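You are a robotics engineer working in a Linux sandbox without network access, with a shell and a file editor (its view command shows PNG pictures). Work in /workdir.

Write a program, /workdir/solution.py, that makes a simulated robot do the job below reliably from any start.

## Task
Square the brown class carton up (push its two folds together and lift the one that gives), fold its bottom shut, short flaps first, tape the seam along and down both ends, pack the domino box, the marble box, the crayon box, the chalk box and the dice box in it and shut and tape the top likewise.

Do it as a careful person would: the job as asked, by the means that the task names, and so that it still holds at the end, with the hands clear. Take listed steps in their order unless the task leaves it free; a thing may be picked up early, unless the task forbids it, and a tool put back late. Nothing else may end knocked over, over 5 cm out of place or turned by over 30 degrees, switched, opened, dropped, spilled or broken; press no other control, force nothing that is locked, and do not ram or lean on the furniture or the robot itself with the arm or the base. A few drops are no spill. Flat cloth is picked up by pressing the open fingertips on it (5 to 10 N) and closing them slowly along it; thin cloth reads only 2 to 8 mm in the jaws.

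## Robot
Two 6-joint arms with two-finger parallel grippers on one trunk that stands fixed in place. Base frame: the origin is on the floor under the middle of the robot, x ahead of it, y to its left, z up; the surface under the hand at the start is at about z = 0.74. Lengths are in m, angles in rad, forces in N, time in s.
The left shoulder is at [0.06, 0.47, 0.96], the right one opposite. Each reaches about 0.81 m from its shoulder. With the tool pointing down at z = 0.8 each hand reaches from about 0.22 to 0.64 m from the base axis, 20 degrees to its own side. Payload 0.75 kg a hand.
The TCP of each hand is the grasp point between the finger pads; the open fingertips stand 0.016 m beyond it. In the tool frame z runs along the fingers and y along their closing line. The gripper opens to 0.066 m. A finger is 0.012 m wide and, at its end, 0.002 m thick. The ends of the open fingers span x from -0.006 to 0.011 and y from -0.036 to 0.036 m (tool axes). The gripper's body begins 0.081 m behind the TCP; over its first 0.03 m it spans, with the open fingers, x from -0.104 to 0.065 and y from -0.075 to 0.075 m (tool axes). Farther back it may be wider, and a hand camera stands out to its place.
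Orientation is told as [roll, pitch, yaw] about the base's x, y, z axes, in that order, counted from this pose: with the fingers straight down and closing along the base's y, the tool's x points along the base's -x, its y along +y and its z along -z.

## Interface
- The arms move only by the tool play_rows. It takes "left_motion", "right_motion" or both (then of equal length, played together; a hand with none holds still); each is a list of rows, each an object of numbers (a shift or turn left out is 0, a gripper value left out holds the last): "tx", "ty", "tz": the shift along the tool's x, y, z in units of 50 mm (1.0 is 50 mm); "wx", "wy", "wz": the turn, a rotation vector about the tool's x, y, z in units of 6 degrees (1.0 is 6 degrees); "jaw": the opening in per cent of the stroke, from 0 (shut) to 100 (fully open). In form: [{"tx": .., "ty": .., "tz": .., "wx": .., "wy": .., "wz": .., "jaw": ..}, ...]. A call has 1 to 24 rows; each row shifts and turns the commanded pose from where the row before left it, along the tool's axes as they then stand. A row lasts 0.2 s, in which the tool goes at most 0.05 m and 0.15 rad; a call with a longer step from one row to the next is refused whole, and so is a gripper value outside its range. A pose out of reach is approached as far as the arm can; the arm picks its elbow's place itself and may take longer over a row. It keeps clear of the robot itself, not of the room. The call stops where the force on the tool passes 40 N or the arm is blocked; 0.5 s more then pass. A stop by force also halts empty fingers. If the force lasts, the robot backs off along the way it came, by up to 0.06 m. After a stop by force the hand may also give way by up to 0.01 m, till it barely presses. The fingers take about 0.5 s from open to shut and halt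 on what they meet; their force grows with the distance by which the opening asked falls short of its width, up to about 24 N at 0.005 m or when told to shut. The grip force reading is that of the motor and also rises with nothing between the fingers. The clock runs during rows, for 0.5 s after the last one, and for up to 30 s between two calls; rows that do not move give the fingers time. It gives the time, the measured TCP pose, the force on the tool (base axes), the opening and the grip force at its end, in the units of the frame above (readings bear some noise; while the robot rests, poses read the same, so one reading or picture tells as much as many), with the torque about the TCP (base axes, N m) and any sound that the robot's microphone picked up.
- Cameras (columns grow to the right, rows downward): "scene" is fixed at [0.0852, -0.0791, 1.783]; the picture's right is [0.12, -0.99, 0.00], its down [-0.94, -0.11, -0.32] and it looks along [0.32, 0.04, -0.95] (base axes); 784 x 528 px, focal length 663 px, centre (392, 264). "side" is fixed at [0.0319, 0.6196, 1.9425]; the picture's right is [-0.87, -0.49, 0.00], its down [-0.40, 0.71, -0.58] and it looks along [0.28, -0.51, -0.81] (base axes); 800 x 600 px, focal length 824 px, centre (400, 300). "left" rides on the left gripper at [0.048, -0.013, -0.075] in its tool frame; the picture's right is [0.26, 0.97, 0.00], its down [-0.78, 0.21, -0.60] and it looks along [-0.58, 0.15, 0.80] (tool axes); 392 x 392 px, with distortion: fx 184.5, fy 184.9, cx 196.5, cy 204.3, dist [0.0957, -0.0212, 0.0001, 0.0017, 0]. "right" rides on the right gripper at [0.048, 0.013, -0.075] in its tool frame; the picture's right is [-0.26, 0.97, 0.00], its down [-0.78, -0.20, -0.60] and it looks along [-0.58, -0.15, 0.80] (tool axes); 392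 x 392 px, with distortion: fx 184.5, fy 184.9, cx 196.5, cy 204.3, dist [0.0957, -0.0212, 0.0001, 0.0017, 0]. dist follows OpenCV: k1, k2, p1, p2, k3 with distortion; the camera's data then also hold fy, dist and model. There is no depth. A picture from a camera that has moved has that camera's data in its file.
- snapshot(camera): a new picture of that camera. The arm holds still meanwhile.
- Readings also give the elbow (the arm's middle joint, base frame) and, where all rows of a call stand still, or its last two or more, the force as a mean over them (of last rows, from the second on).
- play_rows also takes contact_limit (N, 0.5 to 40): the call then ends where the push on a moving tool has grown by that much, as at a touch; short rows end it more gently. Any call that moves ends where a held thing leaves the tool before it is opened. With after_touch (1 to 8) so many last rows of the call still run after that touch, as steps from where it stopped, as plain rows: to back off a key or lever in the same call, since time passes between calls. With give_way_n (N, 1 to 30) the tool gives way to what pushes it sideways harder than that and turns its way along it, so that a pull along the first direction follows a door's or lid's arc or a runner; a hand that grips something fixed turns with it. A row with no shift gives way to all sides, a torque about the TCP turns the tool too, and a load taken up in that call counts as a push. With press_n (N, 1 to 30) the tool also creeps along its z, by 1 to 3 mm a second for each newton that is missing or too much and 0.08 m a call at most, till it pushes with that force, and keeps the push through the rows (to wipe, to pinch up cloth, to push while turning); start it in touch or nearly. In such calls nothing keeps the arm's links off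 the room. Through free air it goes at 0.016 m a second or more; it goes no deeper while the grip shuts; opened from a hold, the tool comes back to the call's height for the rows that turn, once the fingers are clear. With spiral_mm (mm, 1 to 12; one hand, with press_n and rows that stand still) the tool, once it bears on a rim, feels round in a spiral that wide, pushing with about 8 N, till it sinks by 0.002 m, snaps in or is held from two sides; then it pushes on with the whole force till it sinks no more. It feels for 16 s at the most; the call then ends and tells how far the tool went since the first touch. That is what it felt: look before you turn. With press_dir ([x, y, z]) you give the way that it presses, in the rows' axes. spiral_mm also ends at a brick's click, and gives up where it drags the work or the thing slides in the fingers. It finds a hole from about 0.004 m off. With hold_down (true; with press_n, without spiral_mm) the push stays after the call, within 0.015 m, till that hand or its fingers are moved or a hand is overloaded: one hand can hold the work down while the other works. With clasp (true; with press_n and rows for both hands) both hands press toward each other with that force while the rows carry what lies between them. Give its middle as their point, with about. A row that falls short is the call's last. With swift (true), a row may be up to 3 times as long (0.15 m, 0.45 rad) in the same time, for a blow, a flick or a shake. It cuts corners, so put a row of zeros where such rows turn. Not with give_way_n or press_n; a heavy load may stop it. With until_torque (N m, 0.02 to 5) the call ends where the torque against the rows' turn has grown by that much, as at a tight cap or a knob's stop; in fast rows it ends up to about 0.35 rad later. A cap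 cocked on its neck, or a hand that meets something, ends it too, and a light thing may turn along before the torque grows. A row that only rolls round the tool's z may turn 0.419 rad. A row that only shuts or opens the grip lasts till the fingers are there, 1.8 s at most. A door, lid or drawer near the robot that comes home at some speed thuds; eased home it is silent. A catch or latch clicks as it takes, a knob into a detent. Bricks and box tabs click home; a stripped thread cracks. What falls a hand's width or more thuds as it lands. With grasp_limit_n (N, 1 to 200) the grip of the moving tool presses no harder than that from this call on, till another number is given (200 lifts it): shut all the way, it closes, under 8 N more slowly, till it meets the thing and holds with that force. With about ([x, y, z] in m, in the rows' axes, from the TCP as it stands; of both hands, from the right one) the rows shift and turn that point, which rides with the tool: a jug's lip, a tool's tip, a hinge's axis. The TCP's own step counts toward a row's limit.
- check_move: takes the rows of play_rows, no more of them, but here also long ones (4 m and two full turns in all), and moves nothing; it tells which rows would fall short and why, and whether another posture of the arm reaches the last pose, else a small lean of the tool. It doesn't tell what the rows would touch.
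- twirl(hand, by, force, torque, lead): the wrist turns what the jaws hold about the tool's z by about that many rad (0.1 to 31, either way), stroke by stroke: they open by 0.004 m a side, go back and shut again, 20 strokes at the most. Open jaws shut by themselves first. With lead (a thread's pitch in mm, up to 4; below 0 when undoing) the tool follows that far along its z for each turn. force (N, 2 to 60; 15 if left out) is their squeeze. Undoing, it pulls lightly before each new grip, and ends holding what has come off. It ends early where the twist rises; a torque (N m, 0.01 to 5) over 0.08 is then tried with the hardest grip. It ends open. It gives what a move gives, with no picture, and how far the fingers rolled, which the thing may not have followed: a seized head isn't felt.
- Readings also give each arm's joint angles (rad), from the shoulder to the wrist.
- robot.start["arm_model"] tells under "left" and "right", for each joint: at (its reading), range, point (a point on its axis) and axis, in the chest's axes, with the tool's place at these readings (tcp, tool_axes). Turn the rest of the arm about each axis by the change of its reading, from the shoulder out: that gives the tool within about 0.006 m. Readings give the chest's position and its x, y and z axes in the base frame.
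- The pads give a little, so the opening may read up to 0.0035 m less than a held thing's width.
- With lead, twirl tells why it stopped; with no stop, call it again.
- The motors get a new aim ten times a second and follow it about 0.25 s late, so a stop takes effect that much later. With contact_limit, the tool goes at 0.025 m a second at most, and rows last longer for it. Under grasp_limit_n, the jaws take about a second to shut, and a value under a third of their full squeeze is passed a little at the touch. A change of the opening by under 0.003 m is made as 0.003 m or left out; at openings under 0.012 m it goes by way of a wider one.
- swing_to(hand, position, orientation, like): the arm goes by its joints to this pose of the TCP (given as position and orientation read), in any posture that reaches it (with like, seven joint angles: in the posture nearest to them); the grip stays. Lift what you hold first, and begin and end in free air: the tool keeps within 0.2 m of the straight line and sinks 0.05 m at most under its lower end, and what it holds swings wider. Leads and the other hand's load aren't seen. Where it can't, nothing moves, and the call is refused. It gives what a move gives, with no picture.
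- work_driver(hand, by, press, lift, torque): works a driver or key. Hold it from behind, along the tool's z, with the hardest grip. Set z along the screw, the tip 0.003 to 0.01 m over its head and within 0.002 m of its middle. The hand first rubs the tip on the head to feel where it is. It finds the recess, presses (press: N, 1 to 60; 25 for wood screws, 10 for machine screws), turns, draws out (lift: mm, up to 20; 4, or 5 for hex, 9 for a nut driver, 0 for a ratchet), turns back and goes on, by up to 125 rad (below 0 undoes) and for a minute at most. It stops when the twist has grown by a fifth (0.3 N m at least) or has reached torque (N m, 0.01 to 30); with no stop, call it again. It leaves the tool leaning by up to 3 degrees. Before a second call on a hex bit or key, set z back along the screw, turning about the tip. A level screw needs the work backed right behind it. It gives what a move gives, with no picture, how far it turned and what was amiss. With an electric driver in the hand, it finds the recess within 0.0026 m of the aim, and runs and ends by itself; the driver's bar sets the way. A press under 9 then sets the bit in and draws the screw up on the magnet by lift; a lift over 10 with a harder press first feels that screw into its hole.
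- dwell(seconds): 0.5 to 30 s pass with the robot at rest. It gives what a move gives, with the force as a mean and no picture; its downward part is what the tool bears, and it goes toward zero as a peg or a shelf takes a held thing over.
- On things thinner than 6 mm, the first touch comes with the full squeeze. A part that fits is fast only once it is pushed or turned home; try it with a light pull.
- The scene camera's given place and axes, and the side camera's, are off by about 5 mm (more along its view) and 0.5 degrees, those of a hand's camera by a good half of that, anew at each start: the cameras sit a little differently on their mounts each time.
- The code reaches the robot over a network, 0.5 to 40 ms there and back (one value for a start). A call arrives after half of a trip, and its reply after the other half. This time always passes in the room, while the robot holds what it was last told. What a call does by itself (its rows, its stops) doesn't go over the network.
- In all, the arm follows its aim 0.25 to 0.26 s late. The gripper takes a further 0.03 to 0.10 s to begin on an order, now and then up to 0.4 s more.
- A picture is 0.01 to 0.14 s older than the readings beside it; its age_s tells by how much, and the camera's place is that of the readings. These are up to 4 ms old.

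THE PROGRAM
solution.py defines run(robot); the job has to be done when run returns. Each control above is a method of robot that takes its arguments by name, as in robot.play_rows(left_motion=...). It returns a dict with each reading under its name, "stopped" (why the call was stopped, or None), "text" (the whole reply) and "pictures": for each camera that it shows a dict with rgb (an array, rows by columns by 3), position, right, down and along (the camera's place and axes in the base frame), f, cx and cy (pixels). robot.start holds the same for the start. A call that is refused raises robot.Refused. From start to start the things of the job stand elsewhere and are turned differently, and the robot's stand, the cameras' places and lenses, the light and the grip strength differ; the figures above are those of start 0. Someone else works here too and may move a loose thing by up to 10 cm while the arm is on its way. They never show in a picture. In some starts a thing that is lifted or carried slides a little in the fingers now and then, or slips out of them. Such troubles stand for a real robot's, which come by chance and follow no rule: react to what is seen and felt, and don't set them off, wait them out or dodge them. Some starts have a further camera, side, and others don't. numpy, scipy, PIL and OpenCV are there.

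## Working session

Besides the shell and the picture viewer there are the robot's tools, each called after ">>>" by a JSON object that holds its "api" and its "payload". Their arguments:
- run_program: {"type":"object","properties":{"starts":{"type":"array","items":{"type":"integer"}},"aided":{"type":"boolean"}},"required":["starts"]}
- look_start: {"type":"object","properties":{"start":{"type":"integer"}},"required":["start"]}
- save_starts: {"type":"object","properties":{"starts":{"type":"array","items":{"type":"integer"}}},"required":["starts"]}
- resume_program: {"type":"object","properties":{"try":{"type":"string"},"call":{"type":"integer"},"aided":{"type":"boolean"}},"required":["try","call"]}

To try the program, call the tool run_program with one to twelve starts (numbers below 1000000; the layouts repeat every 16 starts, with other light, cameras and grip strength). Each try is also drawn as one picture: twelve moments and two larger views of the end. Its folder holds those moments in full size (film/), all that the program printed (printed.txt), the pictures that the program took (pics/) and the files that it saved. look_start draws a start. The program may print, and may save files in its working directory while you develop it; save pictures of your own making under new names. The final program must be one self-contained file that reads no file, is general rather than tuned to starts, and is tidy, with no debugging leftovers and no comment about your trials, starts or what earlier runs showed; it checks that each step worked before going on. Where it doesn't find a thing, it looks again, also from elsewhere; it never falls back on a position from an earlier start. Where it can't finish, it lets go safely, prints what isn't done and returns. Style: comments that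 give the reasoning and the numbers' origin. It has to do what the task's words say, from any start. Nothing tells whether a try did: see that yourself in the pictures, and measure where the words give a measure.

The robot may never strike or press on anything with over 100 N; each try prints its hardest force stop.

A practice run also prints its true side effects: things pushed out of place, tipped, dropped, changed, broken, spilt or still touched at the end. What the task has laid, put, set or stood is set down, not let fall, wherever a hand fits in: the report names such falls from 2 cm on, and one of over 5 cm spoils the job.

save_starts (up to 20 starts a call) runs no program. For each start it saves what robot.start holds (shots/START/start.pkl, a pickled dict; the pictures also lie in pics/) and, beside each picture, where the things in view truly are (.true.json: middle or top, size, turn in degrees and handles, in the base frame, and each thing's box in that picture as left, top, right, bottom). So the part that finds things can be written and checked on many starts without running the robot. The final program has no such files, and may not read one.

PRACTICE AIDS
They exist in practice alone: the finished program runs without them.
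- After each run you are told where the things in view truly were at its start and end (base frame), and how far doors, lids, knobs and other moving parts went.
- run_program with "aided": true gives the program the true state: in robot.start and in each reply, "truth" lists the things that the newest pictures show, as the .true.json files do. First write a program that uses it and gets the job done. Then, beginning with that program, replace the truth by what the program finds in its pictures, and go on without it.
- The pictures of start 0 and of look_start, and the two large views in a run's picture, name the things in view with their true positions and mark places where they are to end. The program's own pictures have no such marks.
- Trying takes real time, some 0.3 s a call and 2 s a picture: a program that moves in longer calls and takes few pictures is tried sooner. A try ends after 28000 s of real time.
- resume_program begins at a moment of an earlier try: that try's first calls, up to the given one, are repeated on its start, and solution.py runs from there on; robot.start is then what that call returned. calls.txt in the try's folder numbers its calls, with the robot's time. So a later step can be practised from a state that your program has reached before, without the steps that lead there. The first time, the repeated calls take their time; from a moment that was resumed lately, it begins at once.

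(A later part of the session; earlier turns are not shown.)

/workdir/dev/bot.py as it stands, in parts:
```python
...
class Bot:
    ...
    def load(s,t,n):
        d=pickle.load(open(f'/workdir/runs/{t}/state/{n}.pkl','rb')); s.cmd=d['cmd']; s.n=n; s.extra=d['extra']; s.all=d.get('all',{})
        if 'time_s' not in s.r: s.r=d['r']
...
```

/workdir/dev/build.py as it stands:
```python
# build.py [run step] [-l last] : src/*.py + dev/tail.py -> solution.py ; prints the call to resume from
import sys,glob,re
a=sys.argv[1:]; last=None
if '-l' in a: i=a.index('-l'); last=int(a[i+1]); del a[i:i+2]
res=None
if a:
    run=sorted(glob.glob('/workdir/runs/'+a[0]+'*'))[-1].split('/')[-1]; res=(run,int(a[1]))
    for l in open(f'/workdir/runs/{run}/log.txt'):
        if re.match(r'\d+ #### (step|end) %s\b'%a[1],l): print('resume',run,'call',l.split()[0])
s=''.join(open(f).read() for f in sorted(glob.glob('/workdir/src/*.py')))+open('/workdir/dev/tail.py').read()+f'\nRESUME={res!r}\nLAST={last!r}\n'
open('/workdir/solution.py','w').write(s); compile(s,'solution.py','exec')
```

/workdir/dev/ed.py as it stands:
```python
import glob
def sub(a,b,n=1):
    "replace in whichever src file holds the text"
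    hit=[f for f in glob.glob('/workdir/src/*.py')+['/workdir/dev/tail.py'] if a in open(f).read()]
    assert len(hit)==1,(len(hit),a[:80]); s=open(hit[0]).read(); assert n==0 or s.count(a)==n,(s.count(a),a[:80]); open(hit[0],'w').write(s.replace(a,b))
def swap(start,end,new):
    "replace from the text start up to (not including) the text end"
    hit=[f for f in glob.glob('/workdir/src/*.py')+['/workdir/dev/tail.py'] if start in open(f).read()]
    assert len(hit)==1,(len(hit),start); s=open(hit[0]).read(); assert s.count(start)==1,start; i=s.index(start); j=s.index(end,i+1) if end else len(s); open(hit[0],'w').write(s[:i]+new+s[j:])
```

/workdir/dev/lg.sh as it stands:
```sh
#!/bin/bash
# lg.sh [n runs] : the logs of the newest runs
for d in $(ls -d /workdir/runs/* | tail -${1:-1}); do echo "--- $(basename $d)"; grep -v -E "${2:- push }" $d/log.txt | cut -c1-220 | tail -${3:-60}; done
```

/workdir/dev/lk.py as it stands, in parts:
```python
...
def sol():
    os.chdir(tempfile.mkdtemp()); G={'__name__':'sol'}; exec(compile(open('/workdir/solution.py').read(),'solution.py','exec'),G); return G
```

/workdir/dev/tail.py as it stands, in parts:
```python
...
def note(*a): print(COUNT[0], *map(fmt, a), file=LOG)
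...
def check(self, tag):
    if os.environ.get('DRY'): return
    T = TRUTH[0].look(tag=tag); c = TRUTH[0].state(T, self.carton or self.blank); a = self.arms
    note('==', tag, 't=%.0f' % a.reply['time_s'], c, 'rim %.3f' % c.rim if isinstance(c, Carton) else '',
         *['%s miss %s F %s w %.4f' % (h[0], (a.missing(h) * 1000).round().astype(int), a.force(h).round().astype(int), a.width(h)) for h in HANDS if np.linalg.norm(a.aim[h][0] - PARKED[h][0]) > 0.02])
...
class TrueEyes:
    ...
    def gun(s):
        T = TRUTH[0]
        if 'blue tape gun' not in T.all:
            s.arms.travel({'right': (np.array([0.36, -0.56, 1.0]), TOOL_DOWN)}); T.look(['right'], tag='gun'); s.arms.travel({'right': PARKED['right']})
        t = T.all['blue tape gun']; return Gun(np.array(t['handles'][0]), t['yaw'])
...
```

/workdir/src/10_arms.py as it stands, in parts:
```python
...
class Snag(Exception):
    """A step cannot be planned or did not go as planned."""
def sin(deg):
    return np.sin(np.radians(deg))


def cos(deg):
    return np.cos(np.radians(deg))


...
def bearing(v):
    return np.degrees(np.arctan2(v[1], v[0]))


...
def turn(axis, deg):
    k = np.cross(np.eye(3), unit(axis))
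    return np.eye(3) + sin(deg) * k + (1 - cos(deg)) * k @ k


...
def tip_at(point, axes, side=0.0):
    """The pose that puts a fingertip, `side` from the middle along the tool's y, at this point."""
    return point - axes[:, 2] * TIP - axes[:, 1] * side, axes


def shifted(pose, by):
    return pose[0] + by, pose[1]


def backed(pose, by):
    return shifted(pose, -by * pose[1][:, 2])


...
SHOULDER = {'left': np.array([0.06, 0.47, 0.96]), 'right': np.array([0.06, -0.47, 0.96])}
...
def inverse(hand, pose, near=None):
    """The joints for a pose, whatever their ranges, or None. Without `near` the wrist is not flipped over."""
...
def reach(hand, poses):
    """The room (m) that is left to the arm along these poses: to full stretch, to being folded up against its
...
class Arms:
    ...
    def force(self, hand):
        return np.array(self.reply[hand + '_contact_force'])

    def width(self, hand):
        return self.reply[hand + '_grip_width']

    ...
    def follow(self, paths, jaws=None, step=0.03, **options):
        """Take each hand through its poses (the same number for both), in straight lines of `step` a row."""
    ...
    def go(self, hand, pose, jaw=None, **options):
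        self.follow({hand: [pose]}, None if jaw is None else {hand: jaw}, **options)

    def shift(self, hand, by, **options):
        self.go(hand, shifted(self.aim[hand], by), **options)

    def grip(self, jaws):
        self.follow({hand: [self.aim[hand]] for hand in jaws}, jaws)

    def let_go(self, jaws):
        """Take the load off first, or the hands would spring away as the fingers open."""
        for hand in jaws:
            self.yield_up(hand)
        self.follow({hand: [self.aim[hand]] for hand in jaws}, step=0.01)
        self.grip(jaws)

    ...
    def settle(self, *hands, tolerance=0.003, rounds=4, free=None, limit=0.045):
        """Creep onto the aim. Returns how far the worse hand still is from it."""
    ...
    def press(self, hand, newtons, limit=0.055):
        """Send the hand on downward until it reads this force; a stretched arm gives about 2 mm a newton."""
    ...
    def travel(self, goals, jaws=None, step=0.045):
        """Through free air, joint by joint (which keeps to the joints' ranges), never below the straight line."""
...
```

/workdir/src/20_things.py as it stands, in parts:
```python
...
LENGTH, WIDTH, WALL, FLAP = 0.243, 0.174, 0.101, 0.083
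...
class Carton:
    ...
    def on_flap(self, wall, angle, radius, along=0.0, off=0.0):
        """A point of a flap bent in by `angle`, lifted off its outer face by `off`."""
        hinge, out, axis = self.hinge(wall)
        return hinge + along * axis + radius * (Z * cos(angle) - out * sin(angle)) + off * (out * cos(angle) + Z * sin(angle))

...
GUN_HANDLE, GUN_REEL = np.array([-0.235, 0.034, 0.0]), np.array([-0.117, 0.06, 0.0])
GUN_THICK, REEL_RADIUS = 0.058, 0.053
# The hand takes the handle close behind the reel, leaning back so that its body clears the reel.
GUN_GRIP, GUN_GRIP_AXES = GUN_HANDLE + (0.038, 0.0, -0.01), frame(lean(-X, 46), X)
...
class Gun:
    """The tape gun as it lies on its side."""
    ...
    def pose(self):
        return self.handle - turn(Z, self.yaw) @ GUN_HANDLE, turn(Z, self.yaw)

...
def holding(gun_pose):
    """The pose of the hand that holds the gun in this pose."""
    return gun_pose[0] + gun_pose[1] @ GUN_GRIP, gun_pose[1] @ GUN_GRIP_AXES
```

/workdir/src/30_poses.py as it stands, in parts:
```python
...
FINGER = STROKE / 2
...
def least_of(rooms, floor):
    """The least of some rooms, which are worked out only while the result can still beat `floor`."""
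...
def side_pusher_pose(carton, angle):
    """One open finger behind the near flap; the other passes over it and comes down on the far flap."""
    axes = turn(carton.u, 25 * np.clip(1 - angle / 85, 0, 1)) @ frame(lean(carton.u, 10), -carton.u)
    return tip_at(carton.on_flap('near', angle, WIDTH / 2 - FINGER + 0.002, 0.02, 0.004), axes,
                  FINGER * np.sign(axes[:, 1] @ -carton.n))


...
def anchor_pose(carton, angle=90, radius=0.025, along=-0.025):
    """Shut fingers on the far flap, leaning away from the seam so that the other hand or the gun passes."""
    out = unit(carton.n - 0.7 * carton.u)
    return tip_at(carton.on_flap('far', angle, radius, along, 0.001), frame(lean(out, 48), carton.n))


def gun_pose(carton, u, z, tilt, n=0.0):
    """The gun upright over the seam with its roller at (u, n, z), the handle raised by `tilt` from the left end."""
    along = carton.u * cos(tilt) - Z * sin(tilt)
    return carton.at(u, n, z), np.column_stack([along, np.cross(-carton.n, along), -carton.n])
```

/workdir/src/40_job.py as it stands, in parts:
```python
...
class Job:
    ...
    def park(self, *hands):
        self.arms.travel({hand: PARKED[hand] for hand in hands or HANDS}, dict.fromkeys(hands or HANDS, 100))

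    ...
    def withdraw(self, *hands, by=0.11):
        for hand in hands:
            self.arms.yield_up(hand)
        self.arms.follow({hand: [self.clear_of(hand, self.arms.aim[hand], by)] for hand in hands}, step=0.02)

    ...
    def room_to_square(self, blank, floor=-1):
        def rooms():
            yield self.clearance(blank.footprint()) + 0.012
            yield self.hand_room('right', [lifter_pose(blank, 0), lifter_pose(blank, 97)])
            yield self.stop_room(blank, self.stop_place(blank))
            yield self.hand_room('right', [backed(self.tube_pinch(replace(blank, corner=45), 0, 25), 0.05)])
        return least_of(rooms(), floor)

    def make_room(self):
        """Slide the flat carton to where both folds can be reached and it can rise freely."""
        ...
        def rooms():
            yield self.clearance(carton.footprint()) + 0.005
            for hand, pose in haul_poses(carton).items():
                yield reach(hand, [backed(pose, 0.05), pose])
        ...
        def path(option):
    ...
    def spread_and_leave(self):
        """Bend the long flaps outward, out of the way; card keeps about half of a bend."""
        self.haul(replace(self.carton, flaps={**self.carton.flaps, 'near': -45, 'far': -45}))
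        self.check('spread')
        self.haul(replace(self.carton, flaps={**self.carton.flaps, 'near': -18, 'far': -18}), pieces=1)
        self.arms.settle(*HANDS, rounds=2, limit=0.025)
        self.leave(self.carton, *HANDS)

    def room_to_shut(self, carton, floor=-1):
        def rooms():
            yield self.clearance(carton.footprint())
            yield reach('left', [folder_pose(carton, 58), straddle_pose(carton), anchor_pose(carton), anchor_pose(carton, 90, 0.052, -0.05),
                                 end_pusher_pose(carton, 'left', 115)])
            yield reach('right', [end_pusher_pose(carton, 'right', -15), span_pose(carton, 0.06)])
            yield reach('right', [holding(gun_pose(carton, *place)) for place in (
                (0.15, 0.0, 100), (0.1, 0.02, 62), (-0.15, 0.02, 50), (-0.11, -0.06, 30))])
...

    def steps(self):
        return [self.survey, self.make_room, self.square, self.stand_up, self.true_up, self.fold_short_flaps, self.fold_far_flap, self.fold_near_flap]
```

```bash
cd /workdir && for r in 043 044 045 052; do echo "--- $r"; sed -n 4,40p runs/${r}_start0/solution.py | cut -c1-260; grep -E "read|heard|roller" runs/${r}_start0/printed.txt | cut -c1-135 | head -64; done
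```

```text
--- 043
    b=Bot(robot); b.load('039_start0',329); top=0.928
    m=np.array([0.390,-0.145,0]); u=az(-27.1); t=-u; h='right'; nl=np.cross(Z,t); n=-nl
    def sh(tag): gunlog(b,m,t,top,tag)
    P=lambda s,z,psi:tool(m+t*s+Z*(top+z)+nl*0.012,upright(t,psi))
    b.go(h,*P(-0.115,0.035,70),step=0.01); sh('tilted')
    b.go(h,*P(-0.105,0.016,65),step=0.005); sh('on')
    for s in (-0.085,-0.065,-0.045,-0.025):
        b.go(h,*P(s,0.016,65),step=0.005); sh(s)
    b.sync('left'); b.by('left',Z*0.05+t*0.04); sh('left up')
    a=unit(n+0.6*t); R=frame(lean(a,48),x=a); p=m+0.063*n+0.02*t+Z*top-R[:,2]*0.016
    b.go('left',p+n*0.05+t*0.08+Z*0.06,R,jaw=30); b.go('left',p+Z*0.02); b.settle('left',p+Z*0.02,R); b.by('left',-Z*0.04); sh('left side')
    for s in (0.01,0.04,0.07,0.1,0.125):
        b.go(h,*P(s,0.016,62),step=0.005); sh(s)
    b.snap('scene')
331 tilted read [-115.   12.   18.] F [-3.  -3.4 -1.7] w 0.0219 true [-116.    1.   14.] psi 71 swivel -3
   !! 332 heard: rip
333 on read [-118.   14.   14.] F [-2.4 -1.6  4. ] w 0.0219 true [-121.    4.   10.] psi 63 swivel -3
335 -0.085 read [-97.  11.  14.] F [-1.6 -2.4  2.2] w 0.0222 true [-105.    3.   12.] psi 61 swivel -2
   !! 336 heard: rip
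337 -0.065 read [-74.   9.  14.] F [-2.1 -2.3  2.9] w 0.022 true [-81.   3.  11.] psi 62 swivel -2
   !! 338 heard: rip
339 -0.045 read [-55.   8.  15.] F [-1.4 -3.3  3.8] w 0.022 true [-62.   2.  11.] psi 62 swivel -2
   !! 340 heard: rip
341 -0.025 read [-35.   9.  15.] F [-1.2 -3.5  3.5] w 0.022 true [-41.   4.  12.] psi 62 swivel -1
343 left up read [-31.   8.  16.] F [-0.2 -1.4  3.5] w 0.022 true [-36.   6.  12.] psi 63 swivel -1
349 left side read [-32.   9.  16.] F [-0.3 -1.5  3. ] w 0.022 true [-37.   7.  12.] psi 63 swivel -1
   !! 350 heard: rip, rip
351 0.01 read [-1.  8. 17.] F [-0.9 -2.5  3.5] w 0.022 true [-3.  9. 11.] psi 60 swivel -0
   !! 352 heard: rip
353 0.04 read [26. 10. 17.] F [-0.5  0.6  2.9] w 0.022 true [23.  8. 12.] psi 59 swivel -1
   !! 354 heard: rip
355 0.07 read [57. 11. 18.] F [-1.5  2.4  2.7] w 0.022 true [54. 10. 12.] psi 59 swivel -1
357 0.1 read [87. 10. 19.] F [-0.6  2.3  3.7] w 0.022 true [83. 10. 12.] psi 58 swivel -1
359 0.125 read [110.   9.  19.] F [-1.3  2.3  3.5] w 0.022 true [106.  11.  12.] psi 58 swivel -0
--- 044
    b=Bot(robot); b.load('043_start0',360); top=0.928
    m,u,d,th=b.stand(); t=-u; h='right'; nl=np.cross(Z,t); n=-nl
    def sh(tag): gunlog(b,m,t,top,tag)
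    P=lambda s,z,psi,l=0.0:tool(m+t*s+Z*(top+z)+nl*l,upright(t,psi))
    sh('start')
    for s in (0.07,0.02,0.05,0.08,0.105,0.13):
        b.go(h,*P(s,0.016,60),step=0.005); sh(s)
    for s,z,ps in ((0.14,0.012,40),(0.138,0.0,20),(0.125,-0.005,10),(0.12,-0.025,10),(0.12,-0.045,10),(0.12,-0.065,10)):
        b.go(h,*P(s,z,ps),step=0.005,ang=0.06); sh(z)
    b.snap('scene')
363 start read [109.  13.  19.] F [-2.6  2.7  3.2] w 0.022 true [105.  13.  12.] psi 58 swivel -1
   !! 364 heard: snap, rip
365 0.07 read [68. -2. 18.] F [0.5 2.3 3.6] w 0.022 true [66. -0. 11.] psi 58 swivel -0
   !! 366 heard: rip, rip
367 0.02 read [18. -6. 17.] F [ 1.9 -2.9  5.6] w 0.022 true [15. -6. 11.] psi 58 swivel -1
   !! 368 heard: rip
369 0.05 read [36. -1. 18.] F [-2.5  1.6  1.7] w 0.022 true [34. -3. 11.] psi 57 swivel -1
   !! 370 heard: rip
371 0.08 read [65. -1. 18.] F [-2.1  1.7  2. ] w 0.022 true [61. -2. 11.] psi 56 swivel -1
   !! 372 heard: rip
373 0.105 read [90. -1. 18.] F [-2.   1.4  1.9] w 0.022 true [86. -2. 11.] psi 56 swivel -1
   !! 374 heard: rip
375 0.13 read [114.  -1.  19.] F [-2.2  0.9  2.9] w 0.022 true [111.  -2.  11.] psi 56 swivel -1
377 0.012 read [127.  -2.  15.] F [-2.5  2.4  0.6] w 0.0224 true [117.  -3.  11.] psi 34 swivel -0
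379 0.0 read [131.  -3.   8.] F [-1.2  2.3  2. ] w 0.0226 true [118.  -3.  11.] psi 13 swivel -0
381 -0.005 read [128.  -6.   4.] F [2.5 0.1 2.5] w 0.023 true [115.  -2.  13.] psi 2 swivel -0
383 -0.025 read [116.  -5.  -8.] F [ 0.2 -1.2  3.7] w 0.0239 true [102.  -2.  11.] psi -2 swivel 0
385 -0.045 read [114.  -5. -21.] F [ 1.4 -2.3  4.2] w 0.0256 true [99.  0. 11.] psi -6 swivel 1
387 -0.065 read [112.  -6. -35.] F [ 0.8 -1.1  8.3] w 0.0277 true [99. -1. 11.] psi -11 swivel 1
--- 045
    b=Bot(robot); b.load('044_start0',375); top=0.928
    m=np.array([0.39,-0.145,0]); u=az(-28.7); t=-u; h='right'; nl=np.cross(Z,t); n=-nl
    def sh(tag): gunlog(b,m,t,top,tag)
    P=lambda s,z,psi,l=0.002:tool(m+t*s+Z*(top+z)+nl*l,upright(t,psi))
    for s,z,ps in ((0.152,0.018,50),(0.15,0.015,10),(0.14,0.005,0),(0.125,0.0,0),(0.125,-0.02,0),(0.125,-0.04,0),(0.125,-0.055,0)):
        b.go(h,*P(s,z,ps),step=0.005,ang=0.06); sh(z)
    b.snap('scene')
    for ps in (15,30,45,60,70):
        b.go(h,*P(0.125,-0.055,ps),step=0.005,ang=0.06); sh(ps)
    b.go(h,*P(0.16,-0.055,70),step=0.005); sh('off')
    b.go(h,*P(0.19,0.02,70),step=0.005); sh('off'); b.snap('scene')
377 0.018 read [154.   5.   3.] F [-2.   2.7 -5.6] w 0.0219 true [158.   9. -10.] psi 52 swivel 1
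380 0.015 read [147.   2.  -0.] F [-2.1  1.  -3.8] w 0.0219 true [139.   8. -13.] psi 12 swivel 2
382 0.005 read [146.  -2.  -7.] F [ 3.2 -1.2 -2.5] w 0.0219 true [136.   4. -20.] psi 3 swivel 0
   !! 383 heard: rip
384 0.0 read [136.  -1. -16.] F [ 6.5 -1.  -4.1] w 0.0219 true [127.   9. -28.] psi 2 swivel 1
   !! 385 heard: rip
386 -0.02 read [136.  -2. -30.] F [ 4.  -0.5 -3. ] w 0.0219 true [126.   9. -45.] psi 4 swivel 1
388 -0.04 read [135.  -2. -50.] F [ 3.9  0.6 -1.9] w 0.0219 true [125.  10. -64.] psi 3 swivel 1
390 -0.055 read [135.  -1. -52.] F [-0.5  7.2  9.4] w 0.0219 true [125.  10. -68.] psi 3 swivel 1
393 15 read [129.   2. -72.] F [ 6.8 -2.6 -5.5] w 0.0219 true [124.  15. -89.] psi 18 swivel 2
395 30 read [122.   4. -74.] F [ 3.2 -2.7 -5.2] w 0.022 true [125.  17. -94.] psi 34 swivel 4
397 45 read [125.   4. -69.] F [ 4.7 -3.5 -4.2] w 0.022 true [134.  16. -87.] psi 49 swivel 3
399 60 read [142.   1. -65.] F [ 7.2 -2.   0.6] w 0.022 true [156.  10. -79.] psi 65 swivel 2
401 70 read [136.  -0. -60.] F [ 5.1 -1.3  2.6] w 0.022 true [153.  13. -70.] psi 75 swivel 3
403 off read [150.   9. -66.] F [-1.7  2.3 -4.9] w 0.022 true [165.  14. -77.] psi 73 swivel 2
   !! 404 heard: snap
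405 off read [180.   5.   9.] F [-1.6  3.2 -6. ] w 0.022 true [196.  12.  -3.] psi 73 swivel 2
--- 052
    b=Bot(robot); b.load('051_start0',314); top=0.928
    m=np.array([0.391,-0.144,0]); u=az(-27.1); t=-u; h='right'; nl=np.cross(Z,t); n=-nl
    P=lambda s,z,psi,l=0.0:tool(m+t*s+Z*(top+z)+nl*l,upright(t,psi))
    l=0.006
    b.go(h,*P(-0.02,0.014,65,l),step=0.005); b.by('left',Z*0.06+t*0.03); park(b,'left')
    for s,ps in [(-0.1,15),(-0.1,25),(-0.1,35),(-0.1,45),(0.05,125),(0.05,115),(0.05,105)]:
        b.go(h,*P(s,0.13,ps,l)); b.go(h,*P(s,0.04,ps,l))
        for ds in (0,0.025):
            b.go(h,*P(s+ds,0.014,ps,l),step=0.005,ang=0.06); r=gunlog2(b,top,ps)
            if r: l-=0.7*r[2][1]
        b.by(h,Z*0.11)
   !! 315 heard: rip, rip, rip
   !! 319 heard: snap
   !! 321 heard: rip
322 15 m [ 0.382 -0.153] -28 read [-107.  -10.   22.] F [0.9 0.2 2.5] true [-115.   -1.   14.] psi 13
   !! 323 heard: rip
324 15 m [ 0.382 -0.153] -28 read [-85.  -5.  19.] F [-1.2  2.3  0.8] true [-94.   3.  11.] psi 13
   !! 328 heard: rip
329 25 m [ 0.382 -0.153] -28 read [-108.  -12.   23.] F [1.5 0.1 2.8] true [-113.   -5.   12.] psi 24
   !! 330 heard: rip
331 25 m [ 0.382 -0.153] -28 read [-85.  -5.  21.] F [-0.6  0.6  2.2] true [-92.  -0.  12.] psi 23
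   !! 335 heard: rip
336 35 m [ 0.382 -0.153] -28 read [-110.   -8.   23.] F [ 1.1 -0.4  3.1] true [-112.   -4.   12.] psi 34
   !! 337 heard: rip
338 35 m [ 0.382 -0.153] -28 read [-88.  -3.  22.] F [-0.8 -2.   1.6] true [-91.  -2.  12.] psi 33
   !! 342 heard: rip
343 45 m [ 0.382 -0.153] -28 read [-110.   -4.   20.] F [ 1.2 -1.5  4.9] true [-113.   -8.   12.] psi 43
   !! 344 heard: rip
345 45 m [ 0.382 -0.153] -28 read [-90.   3.  18.] F [-0.5 -2.7  2.8] true [-97.  -3.  13.] psi 41
   !! 347 heard: snap
   !! 349 heard: rip
350 125 m [ 0.382 -0.153] -28 read [51.  5. 10.] F [-2.9 -2.9  3. ] true [60. -1. 13.] psi 130
   !! 351 heard: rip
352 125 m [ 0.382 -0.153] -28 read [75.  7. 10.] F [-2.9 -2.7  2. ] true [83.  2. 12.] psi 130
   !! 353 heard: snap
   !! 356 heard: rip
357 115 m [ 0.382 -0.153] -28 read [53.  5. 11.] F [-2.2 -3.3  3.3] true [62.  2. 13.] psi 120
   !! 358 heard: rip
359 115 m [ 0.382 -0.153] -28 read [76.  4. 10.] F [-2.  -2.   1.9] true [86.  2. 13.] psi 120
   !! 360 heard: snap
   !! 363 heard: rip
364 105 m [ 0.382 -0.153] -28 read [51.  1. 13.] F [-1.5 -2.4  4.3] true [59. -0. 12.] psi 109
   !! 365 heard: rip
366 105 m [ 0.382 -0.153] -28 read [76.  1. 12.] F [-2.2 -1.8  5. ] true [85.  0. 12.] psi 110
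   !! 367 heard: snap
```

```bash
cd /workdir && cat > /tmp/e.py <<'EOF'
import sys; sys.path.insert(0,'/workdir/dev')
from ed import *
sub("'near': -45, 'far': -45}","'near': -32, 'far': -32}")
sub("'near': -18, 'far': -18}","'near': -13, 'far': -13}")
sub("""    return tip_at(carton.on_flap('near', angle, WIDTH / 2 - FINGER + 0.002, 0.02, 0.004), axes,
                  FINGER * np.sign(axes[:, 1] @ -carton.n))""","""    # While the flap is upright the push is level and tends to shove the carton, so it acts near the free edge.
    radius = np.interp(angle, (0, 35, 85), (0.066, 0.074, WIDTH / 2 - FINGER + 0.002))
    return tip_at(carton.on_flap('near', angle, radius, 0.015, 0.004), axes, FINGER * np.sign(axes[:, 1] @ -carton.n))""")
sub("GUN_THICK, REEL_RADIUS = 0.058, 0.053","GUN_THICK, REEL_RADIUS, ROLLER_RADIUS = 0.058, 0.053, 0.013")
sub("""    return gun_pose[0] + gun_pose[1] @ GUN_GRIP, gun_pose[1] @ GUN_GRIP_AXES
""","""    return gun_pose[0] + gun_pose[1] @ GUN_GRIP, gun_pose[1] @ GUN_GRIP_AXES


def held(hand_pose):
    \"\"\"The pose of the gun that the hand holds in this pose.\"\"\"
    axes = hand_pose[1] @ GUN_GRIP_AXES.T
    return hand_pose[0] - axes @ GUN_GRIP, axes
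""")
swap("def gun_pose(",None,'''def gun_pose(carton, place, tilt):
    """The gun upright with its roller at place = (u, n, z), the handle raised by `tilt` from the left end."""
    along = carton.u * cos(tilt) - Z * sin(tilt)
    return carton.at(*place), np.column_stack([along, np.cross(-carton.n, along), -carton.n])
''')
swap("            yield reach('right', [holding(gun_pose(","        return least_of(rooms(), floor)\n\n    def bench",'''            yield reach('right', [holding(gun_pose(carton, face.place(along, 0, off), face.tilt)) for face, along, off in (
                (FACES['right'], 0, 0.03), (FACES['top'], 0.13, 0.03), (FACES['top'], -0.14, 0.03), (FACES['left'], -0.06, 0.03))])
''')
open('/workdir/src/35_tape.py','w').write('''

# ---------------------------------------------------------------- taping
@dataclass(frozen=True)
class Face:
    """A face of the carton that takes tape, in the carton's (u, n, z). The tilt is one at which the roller alone
    touches it; the squeeze is how far the soft arm has to be sent into it to press the tape on with some 5 N."""
    origin: np.ndarray
    along: np.ndarray
    out: np.ndarray
    tilt: float
    squeeze: float

    def place(self, along, side, off):
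        return self.origin + along * self.along + side * Y + (ROLLER_RADIUS + off) * self.out


FACES = {'right': Face(LENGTH / 2 * X, Z, X, 103, 0.034), 'top': Face(np.zeros(3), X, Z, 62, 0.022),
         'left': Face(-LENGTH / 2 * X, Z, -X, 34, 0.016)}
RIP_EVERY = 0.02       # the reel is heard each time that this much tape has been laid on the seam
SEARCH = (0, 0.01, -0.01, 0.02, -0.02, 0.03, -0.03)


class Taper:
    """Rolls tape onto the seam. The roller is 0.2 m from the fingers and so up to 0.02 m from where it is read,
    while the tape takes only within 0.01 m of the seam. So it goes by ear: the reel rips only while tape is laid."""

    def __init__(self, arms, carton):
        self.arms, self.carton = arms, carton
        self.place, self.tilt = np.array([0.07, 0, 0.1]), FACES['top'].tilt       # where the roller is sent
        self.side = 0.0          # how far beside the seam the roller reads when it is on it
        self.level = 0.0         # and how high it reads when it is on the top
        self.sag = np.zeros(3)
        arms.travel({'right': holding(gun_pose(carton, self.place, self.tilt))})
        self.move([(np.array([0.07, 0, 0.075]), self.tilt)])
        self.sag = Z * (self.place - self.read())[2]

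    def read(self):
        return (held(self.arms.pose('right'))[0] - self.carton.at(0)) @ turn(Z, self.carton.yaw)

    def move(self, stations, step=0.012):
        """Send the roller on straight lines through these (place, tilt)."""
        poses = []
        for place, tilt in stations:
            for part in np.linspace(0, 1, 2 + int(abs(tilt - self.tilt) / 8))[1:]:
                poses.append(holding(gun_pose(self.carton, self.place + part * (place - self.place), self.tilt + part * (tilt - self.tilt))))
            self.place, self.tilt = place, tilt
        self.arms.follow({'right': poses}, step=step)

    def rips(self):
        count, self.arms.sounds = self.arms.sounds.count('rip'), []
        return count

    def press_on(self, face, along, side, hover, via=()):
        goal = face.place(along, side, hover) + self.level * Z
        self.move([(place + self.sag, tilt) for place, tilt in [*via, (goal, face.tilt)]], step=0.02)
        self.rips()
        for done in range(14):
            error = goal - self.read()
            error -= face.out * (error @ face.out)
            lack = face.squeeze - (self.read() + self.sag - self.place) @ face.out
            if lack < 0.003:
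                return
            # It first gets over its place, for once it bears on the card it no longer slides sideways.
            inward = min(lack, 0.014) if done > 2 or np.linalg.norm(error) < 0.004 else 0
            self.move([(self.place + 0.7 * error - inward * face.out, face.tilt)])
        raise Snag('the roller does not meet the carton')

    def lift(self, face, by=0.012):
        self.move([(self.place + (face.squeeze + by) * face.out, face.tilt)])

    def roll(self, face, end, side):
        """Roll toward `end`. Yields where the roller is after each step, and whether it has run off an edge."""
        forth, track = np.sign(end - self.read() @ face.along) * face.along, [self.read()] * 2
        while (end * face.along - track[-1]) @ forth > 0:
            if (self.place - self.sag - track[-1]) @ forth > 0.05:
                raise Snag('the roller is caught')
            self.move([(self.place + 0.008 * forth + 0.5 * (side - track[-1][1]) * Y, face.tilt)])
            track.append(self.read())
            yield (track[-1] + track[-2]) @ face.along / 2, (track[-3] - track[-1]) @ face.out > 0.007

    def top(self, start, end, hover=0.015, via=()):
        """Tape the top from `start` to `end` or to its edge. Where the reel falls silent the roller has left the seam:
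        it goes back to the last rip and tries beside its track. Returns the place of the last rip."""
        face, last, misses = FACES['top'], start, 0
        for _ in range(16):
            side = self.side + SEARCH[misses]
            self.press_on(face, last, side, hover, via)
            self.level, hover, via = self.read()[2] - ROLLER_RADIUS, 0.015, ()
            heard, whole = self.rips() > 0, True
            for at, off_edge in self.roll(face, end, side):
                gap, ripped = abs(at - last), self.rips() > 0
                note('   top', at, self.read(), side, ripped, off_edge, self.arms.force('right'))
                if ripped and gap < 1.6 * RIP_EVERY:
                    heard, last = True, at
                elif off_edge:
                    break
                # From the last rip to the edge and over it there is more way than between two rips.
                elif ripped or gap > (1.5 if abs(at) < 0.095 else 2.3) * RIP_EVERY:
                    whole = False
                    break
            self.lift(face, 0.02)
            if heard:
                self.side, misses = side, 0
                if whole:
                    return last
            misses += 1
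            if misses == len(SEARCH):
                break
        raise Snag('the tape does not take on the seam')

    def end(self, name, downward, via):
        """Tape the upper 6 cm of an end wall, which is three rips."""
        face = FACES[name]
        for offset in SEARCH:
            start, stop = (-0.008, -0.07) if downward else (-0.058, 0.002)
            self.press_on(face, start, self.side + offset, 0.02, via)
            count = self.rips()
            note('   on', name, self.read(), count, self.arms.force('right'))
            for at, off_edge in self.roll(face, stop + self.level, self.side + offset):
                count += self.rips()
                note('   end', at, self.read(), self.side + offset, count, off_edge, self.arms.force('right'))
                if count >= 3 or off_edge:
                    break
            self.lift(face)
            if count >= 3:
                return
            # Away from the wall the blade cuts the tape, and the next try starts afresh from below.
            downward, via = False, [(face.place(-0.02, self.side, 0.07), face.tilt)]
        raise Snag(f'the tape does not take on the {name} end')
''')
sub("    def steps(self):",'''    # -------------------------------------------------------- taping
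    def take_gun(self):
        arms, grasp = self.arms, holding(self.gun.pose())
        arms.travel({'right': shifted(grasp, 0.12 * Z)}, {'right': 80})
        arms.go('right', shifted(grasp, 0.045 * Z))
        arms.settle('right')
        arms.go('right', grasp, step=0.015)
        arms.settle('right', rounds=1)
        arms.grip({'right': 0})
        if not 0.017 < arms.width('right') < 0.028:
            raise Snag('the handle of the gun is not in the fingers')
        arms.follow({'right': [shifted(grasp, 0.04 * Z), shifted(grasp, 0.26 * Z)]}, step=0.025)

    def put_gun_back(self):
        arms, grasp = self.arms, holding(self.gun.pose())
        arms.travel({'right': shifted(grasp, 0.26 * Z)}, step=0.035)
        arms.go('right', shifted(grasp, 0.05 * Z))
        arms.settle('right', rounds=3)
        arms.go('right', shifted(grasp, -0.004 * Z), step=0.01)
        arms.let_go({'right': 80})
        arms.shift('right', 0.12 * Z)

    def tape(self):
        """One strip: up the right end, along the seam and down the left end. The left hand holds the flaps down until
        the tape does, and then the carton. A first short stroke, out to the right edge, finds the seam and that edge."""
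        arms, carton = self.arms, self.carton
        self.take_gun()
        taper = Taper(arms, carton)
        note('sag', taper.sag)
        first = taper.top(0.065, 0.16, hover=0.035) + 0.008
        self.check('first')
        taper.end('right', False, [(np.array([0.165, taper.side, 0.035]), FACES['right'].tilt)])
        self.check('right end')
        last = taper.top(first, 0.02, via=[(np.array([0.145, taper.side, 0.03]), 85)])
        self.withdraw('left', by=0.05)
        anchor = anchor_pose(carton)
        arms.go('left', shifted(backed(anchor, 0.06), -0.05 * carton.u), jaw=0)
        arms.go('left', shifted(anchor, 0.015 * Z))
        arms.settle('left')
        arms.go('left', anchor, step=0.006)
        arms.press('left', 13)
        self.check('anchor')
        taper.top(last, -0.16)
        taper.end('left', True, [(np.array([-0.155, taper.side, 0.02]), FACES['left'].tilt)])
        self.check('left end')
        taper.move([(np.array([-0.17, 0, 0.05]), 45), (np.array([-0.1, -0.08, 0.1]), 55)], step=0.02)
        self.withdraw('left')
        self.park('left')
        self.put_gun_back()
        self.park()
        self.carton = self.eyes.carton(carton)

    def steps(self):''')
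sub("self.fold_far_flap, self.fold_near_flap]","self.fold_far_flap, self.fold_near_flap, self.tape]")
EOF
python3 /tmp/e.py && python3 dev/build.py 069 8 -l 9
```

```text
resume 069_start12 call 242
```

>>> {"api": "resume_program", "payload": {"try": "069_start12", "call": 242, "aided": true}}

```text
start 12: the program ran to its end; ended at 413 s after 6 calls; force stops 0; side effects: class carton back bottom is still touched; class carton front bottom is still touched; picture: runs/070_start12/film.png
truly, at the start (base frame, m): domino box middle [0.512, 0.089, 0.767], turned 15.0 degrees; brown class carton inside top [0.352, -0.153, 0.828], turned -101.0 degrees; marble box middle [0.389, 0.036, 0.768], turned 8.0 degrees; crayon box middle [0.355, 0.203, 0.763], turned 10.0 degrees; chalk box middle [0.492, 0.187, 0.762], turned 17.0 degrees; dice box middle [0.375, 0.119, 0.765], turned 14.0 degrees; brown class carton left wall middle [0.402, -0.128, 0.749], turned to 2.0 degrees (shut 90.0, open 0.0); brown class carton left bottom flap middle [0.314, -0.11, 0.749], turned to 0.0 degrees (shut 90.0, open 0.0); brown class carton front bottom flap middle [0.304, -0.144, 0.742], turned to 0.0 degrees (shut 90.0, open 0.0); brown class carton left top flap middle [0.491, -0.145, 0.749], turned to 0.0 degrees (shut 90.0, open 0.0); brown class carton back wall middle [0.363, -0.329, 0.752], turned to 178.0 degrees (shut 90.0, open 0.0); brown class carton front top flap middle [0.488, -0.18, 0.742], turned to 0.0 degrees (shut 90.0, open 0.0); brown class carton back bottom flap middle [0.27, -0.31, 0.752], turned to 0.0 degrees (shut 90.0, open 0.0); brown class carton back top flap middle [0.455, -0.347, 0.752], turned to 0.0 degrees (shut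 90.0, open 0.0); brown class carton right wall middle [0.356, -0.363, 0.745], turned to 2.0 degrees (shut 90.0, open 0.0); brown class carton right bottom flap middle [0.267, -0.346, 0.745], turned to -0.0 degrees (shut 90.0, open 0.0)
truly, at the end (base frame, m): brown class carton middle [0.356, -0.212, 0.876], turned -26.0 degrees; domino box middle [0.512, 0.089, 0.767], turned 15.0 degrees; brown class carton inside top [0.395, -0.133, 0.92], turned -26.0 degrees; marble box middle [0.389, 0.036, 0.768], turned 7.0 degrees; crayon box middle [0.355, 0.203, 0.763], turned 10.0 degrees; chalk box middle [0.492, 0.187, 0.762], turned 17.0 degrees; dice box middle [0.375, 0.119, 0.765], turned 14.0 degrees; brown class carton left bottom flap middle [0.324, -0.098, 0.922], turned to 90.0 degrees (shut 90.0, open 0.0); brown class carton left wall middle [0.285, -0.08, 0.875], turned to 90.2 degrees (shut 90.0, open 0.0); brown class carton front bottom flap middle [0.376, -0.172, 0.928], turned to 87.6 degrees (shut 90.0, open 0.0); blue tape gun middle [0.494, -0.569, 0.769], turned -14.0 degrees; brown class carton back bottom flap middle [0.414, -0.094, 0.925], turned to 90.3 degrees (shut 90.0, open 0.0); brown class carton back wall middle [0.432, -0.056, 0.874], turned to 89.8 degrees (shut 90.0, open 0.0); brown class carton right bottom flap middle [0.465, -0.168, 0.922], turned to 90.0 degrees (shut 90.0, open 0.0); brown class carton left top flap middle [0.284, -0.081, 0.785], turned to -0.4 degrees (shut 90.0, open 0.0); brown class carton front top flap middle [0.355, -0.215, 0.783], turned to -3.2 degrees (shut 90.0, open 0.0)
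truly, parts that move: brown class carton left wall turns from 90 (shut) to 0 (open) degrees: 2 at the start, 2 to 92.1 on the way, 90.2 at the end; brown class carton left bottom flap turns from 90 (shut) to 0 (open) degrees: 0 at the start, 0 to 104.5 on the way, 90 at the end; brown class carton front bottom flap turns from 90 (shut) to 0 (open) degrees: 0 at the start, -26 to 88 on the way, 87.6 at the end; brown class carton left top flap turns from 90 (shut) to 0 (open) degrees: 0 at the start, -0.8 to 0 on the way, -0.4 at the end; brown class carton back wall turns from 90 (shut) to 0 (open) degrees: 178 at the start, 87.9 to 178 on the way, 89.8 at the end; brown class carton front top flap turns from 90 (shut) to 0 (open) degrees: 0 at the start, -3.2 to 1.5 on the way, -3.2 at the end; brown class carton back bottom flap turns from 90 (shut) to 0 (open) degrees: 0 at the start, -28.1 to 90.3 on the way, 90.3 at the end; brown class carton back top flap turns from 90 (shut) to 0 (open) degrees: 0 at the start, -1.1 to 17.5 on the way, 13.8 at the end
failed 8 Snag('the right arm fell short of its pose')
```

```bash
cd /workdir && dev/lg.sh 1 push 130 | cut -c1-130
```

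```text
--- 070_start12
242 #### step 8 tape t=400
247   !! right hand out of reach, approached as far as the arm can: row 2 (row 2: joint 4 at its end (1 is at the shoulder); short
247 FAILED Snag('the right arm fell short of its pose') play:248 < follow:226 < go:251 < take_gun:1069 < tape:1089 < run:1258
248 == failed t=413 C(0.394,-0.134 y-26.2 c90 L90 R90 N88 F90) rim 0.926 l miss [ -3  -1 -17] F [-2 -1 13] w 0.0650 r miss [0 0 0]
```

```bash
cd /workdir && tail -12 runs/070_start12/log.txt | cut -c1-330; cat dev/lk.py; cat > /tmp/t.py <<'EOF'
import sys,json; sys.path.insert(0,'/workdir/dev')
from lk import *
import os; os.chdir('/tmp')
S=sol(); globals().update(S if isinstance(S,dict) else vars(S))
L=json.load(open('/workdir/dev/layouts.json'))
print(list(L.items())[0] if isinstance(L,dict) else L[0])
EOF
python3 /tmp/t.py | cut -c1-900
```

```text
242 #### step 8 tape t=400
247   !! right hand out of reach, approached as far as the arm can: row 2 (row 2: joint 4 at its end (1 is at the shoulder); short by 0.012 m and 0.017 rad)
247 FAILED Snag('the right arm fell short of its pose') play:248 < follow:226 < go:251 < take_gun:1069 < tape:1089 < run:1258
248 == failed t=413 C(0.394,-0.134 y-26.2 c90 L90 R90 N88 F90) rim 0.926 l miss [ -3  -1 -17] F [-2 -1 13] w 0.0650 r miss [0 0 0] F [1 0 0] w 0.0531
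import pickle,glob,os,sys,tempfile
def looks(run):
    run=sorted(glob.glob('/workdir/runs/'+run+'*'))[-1]
    return [pickle.load(open(f,'rb')) for f in sorted(glob.glob(run+'/looks/*.pkl'),key=lambda f:int(os.path.basename(f)[:-4]))]
def sol():
    os.chdir(tempfile.mkdtemp()); G={'__name__':'sol'}; exec(compile(open('/workdir/solution.py').read(),'solution.py','exec'),G); return G
('0', {'domino': [0.543, 0.148, 0.0], 'marble': [0.41, 0.13, -7.0], 'crayon': [0.422, 0.299, -5.0], 'chalk': [0.549, 0.248, 2.0], 'dice': [0.419, 0.213, -1.0], 'carton': [0.38717815981928183, -0.09223447564581479, -76.0], 'board': [0.485, 0.211, -93.0], 'gun': [0.3629709748889976, -0.5919604715952989, 10]})
```

```bash
cd /workdir && cat > /tmp/t.py <<'EOF'
import sys,json; sys.path.insert(0,'/workdir/dev')
from lk import *
globals().update(sol())
L=json.load(open('/workdir/dev/layouts.json'))
for k,l in L.items():
    x,y,yaw=l['gun']; g=holding(Gun(np.array([x,y,0.769]),yaw).pose())
    print(k,np.round([x,y,yaw],2),'bearing %.0f'%bearing(g[0]-SHOULDER['right']),*[inverse('right',shifted(g,h*Z))[3:].round(1) for h in (0,0.05,0.12,0.26)])
EOF
python3 /tmp/t.py; python3 - <<'EOF'
import pickle
s=pickle.load(open('/workdir/shots/0/start.pkl','rb')); print([j['range'] for j in s['arm_model']['right']['joints']] if 'joints' in s['arm_model']['right'] else s['arm_model']['right'])
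EOF
```

```text
0 [ 0.36 -0.59 10.  ] bearing -19 [2.2 0.7 0.2] [2.  0.6 0.4] [1.6 0.5 1. ] [0.8 0.8 1.9]
1 [ 0.48 -0.59 12.9 ] bearing -13 [2.1 0.5 0.5] [1.8 0.5 0.8] [1.4 0.4 1.3] [0.7 0.7 2. ]
2 [  0.43  -0.57 -39.24] bearing -17 [-2.4  0.6 -0.3] [-2.2  0.5 -0.5] [-1.6  0.4 -1.1] [-0.7  0.6 -2.1]
3 [ 0.39 -0.48 13.97] bearing -0 [2.7 0.7 0.1] [2.5 0.5 0.2] [2.  0.3 0.8] [0.6 0.5 2.3]
4 [ 0.42 -0.51  3.95] bearing -5 [2.8 0.6 0.1] [2.7 0.5 0.2] [2.2 0.2 0.8] [0.4 0.5 2.6]
5 [ 0.39 -0.68  5.23] bearing -29 [1.9 0.6 0.5] [1.7 0.6 0.7] [1.4 0.6 1.1] [0.8 0.8 1.8]
6 [  0.45  -0.51 -15.62] bearing -7 [-2.8  0.5 -0.1] [-2.7  0.4 -0.2] [-2.2  0.2 -0.8] [-0.4  0.4 -2.6]
7 [ 0.41 -0.46 -7.9 ] bearing 1 [-2.8  0.6 -0.1] [-2.7  0.5 -0.2] [-2.2  0.2 -0.7] [-0.4  0.5 -2.6]
8 [ 0.45 -0.49 -5.18] bearing -3 [-3.1  0.5 -0. ] [-3.1  0.4 -0.1] [-2.9  0.1 -0.2] [-0.1  0.4 -3. ]
9 [ 0.35 -0.62 26.  ] bearing -22 [1.7 0.8 0.3] [1.5 0.8 0.6] [1.2 0.8 0.9] [0.9 1.1 1.5]
10 [ 0.4  -0.62  3.06] bearing -21 [2.3 0.6 0.3] [2.1 0.5 0.5] [1.6 0.4 1.1] [0.8 0.7 2. ]
11 [  0.41  -0.48 -26.54] bearing -4 [-2.4  0.7 -0.2] [-2.2  0.5 -0.4] [-1.7  0.4 -1. ] [-0.8  0.6 -2. ]
12 [  0.4   -0.56 -14.  ] bearing -15 [3.1 0.6 0. ] [3.1 0.5 0. ] [3.  0.2 0.1] [0.1 0.4 3.1]
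13 [ 0.47 -0.47 -8.79] bearing -0 [-2.8  0.5 -0.1] [-2.7  0.4 -0.3] [-2.1  0.2 -0.9] [-0.4  0.4 -2.6]
14 [ 0.32 -0.53 -9.82] bearing -13 [ 3.   0.9 -0. ] [3.  0.6 0. ] [2.8 0.2 0.3] [0.2 0.5 2.9]
15 [  0.35  -0.48 -11.33] bearing -4 [-2.9  0.8  0. ] [-2.8  0.6 -0.1] [-2.4  0.3 -0.6] [-0.4  0.5 -2.7]
{'at': [0.90443, 0.27105, 0.0, 1.31214, -0.00052, 1.57656, 0.89972], 'range': [[-3.05433, 3.05433], [-1.81514, 1.22173], [0.0, 0.0], [0.03491, 3.10669], [-3.05433, 3.05433], [-1.8326, 2.19911], [-3.05433, 3.05433]], 'point': [[0.06, -0.47, -0.048], [0.06, -0.47, 0.0], [0.06, -0.47, 0.0], [0.1451, -0.3618, 0.2731], [0.2687, -0.2046, 0.2706], [0.3305, -0.1259, 0.2694], [0.3294, -0.1275, 0.1647]], 'axis': [[0.0, 0.0, 1.0], [-0.7861, 0.6181, 0.0], [0.0, 0.0, 0.0], [-0.7861, 0.6181, 0.0], [0.618, 0.7861, -0.0124], [-0.7861, 0.6181, -0.0006], [-0.0107, -0.0146, -0.9998]], 'slides': [False, False, False, False, False, False, False], 'tcp': [0.3284, -0.1289, 0.0697], 'tool_axes': [[-0.9999, -0.004, 0.01], [-0.0041, 0.9999, -0.0145], [-0.0099, -0.0146, -0.9998]]}
```

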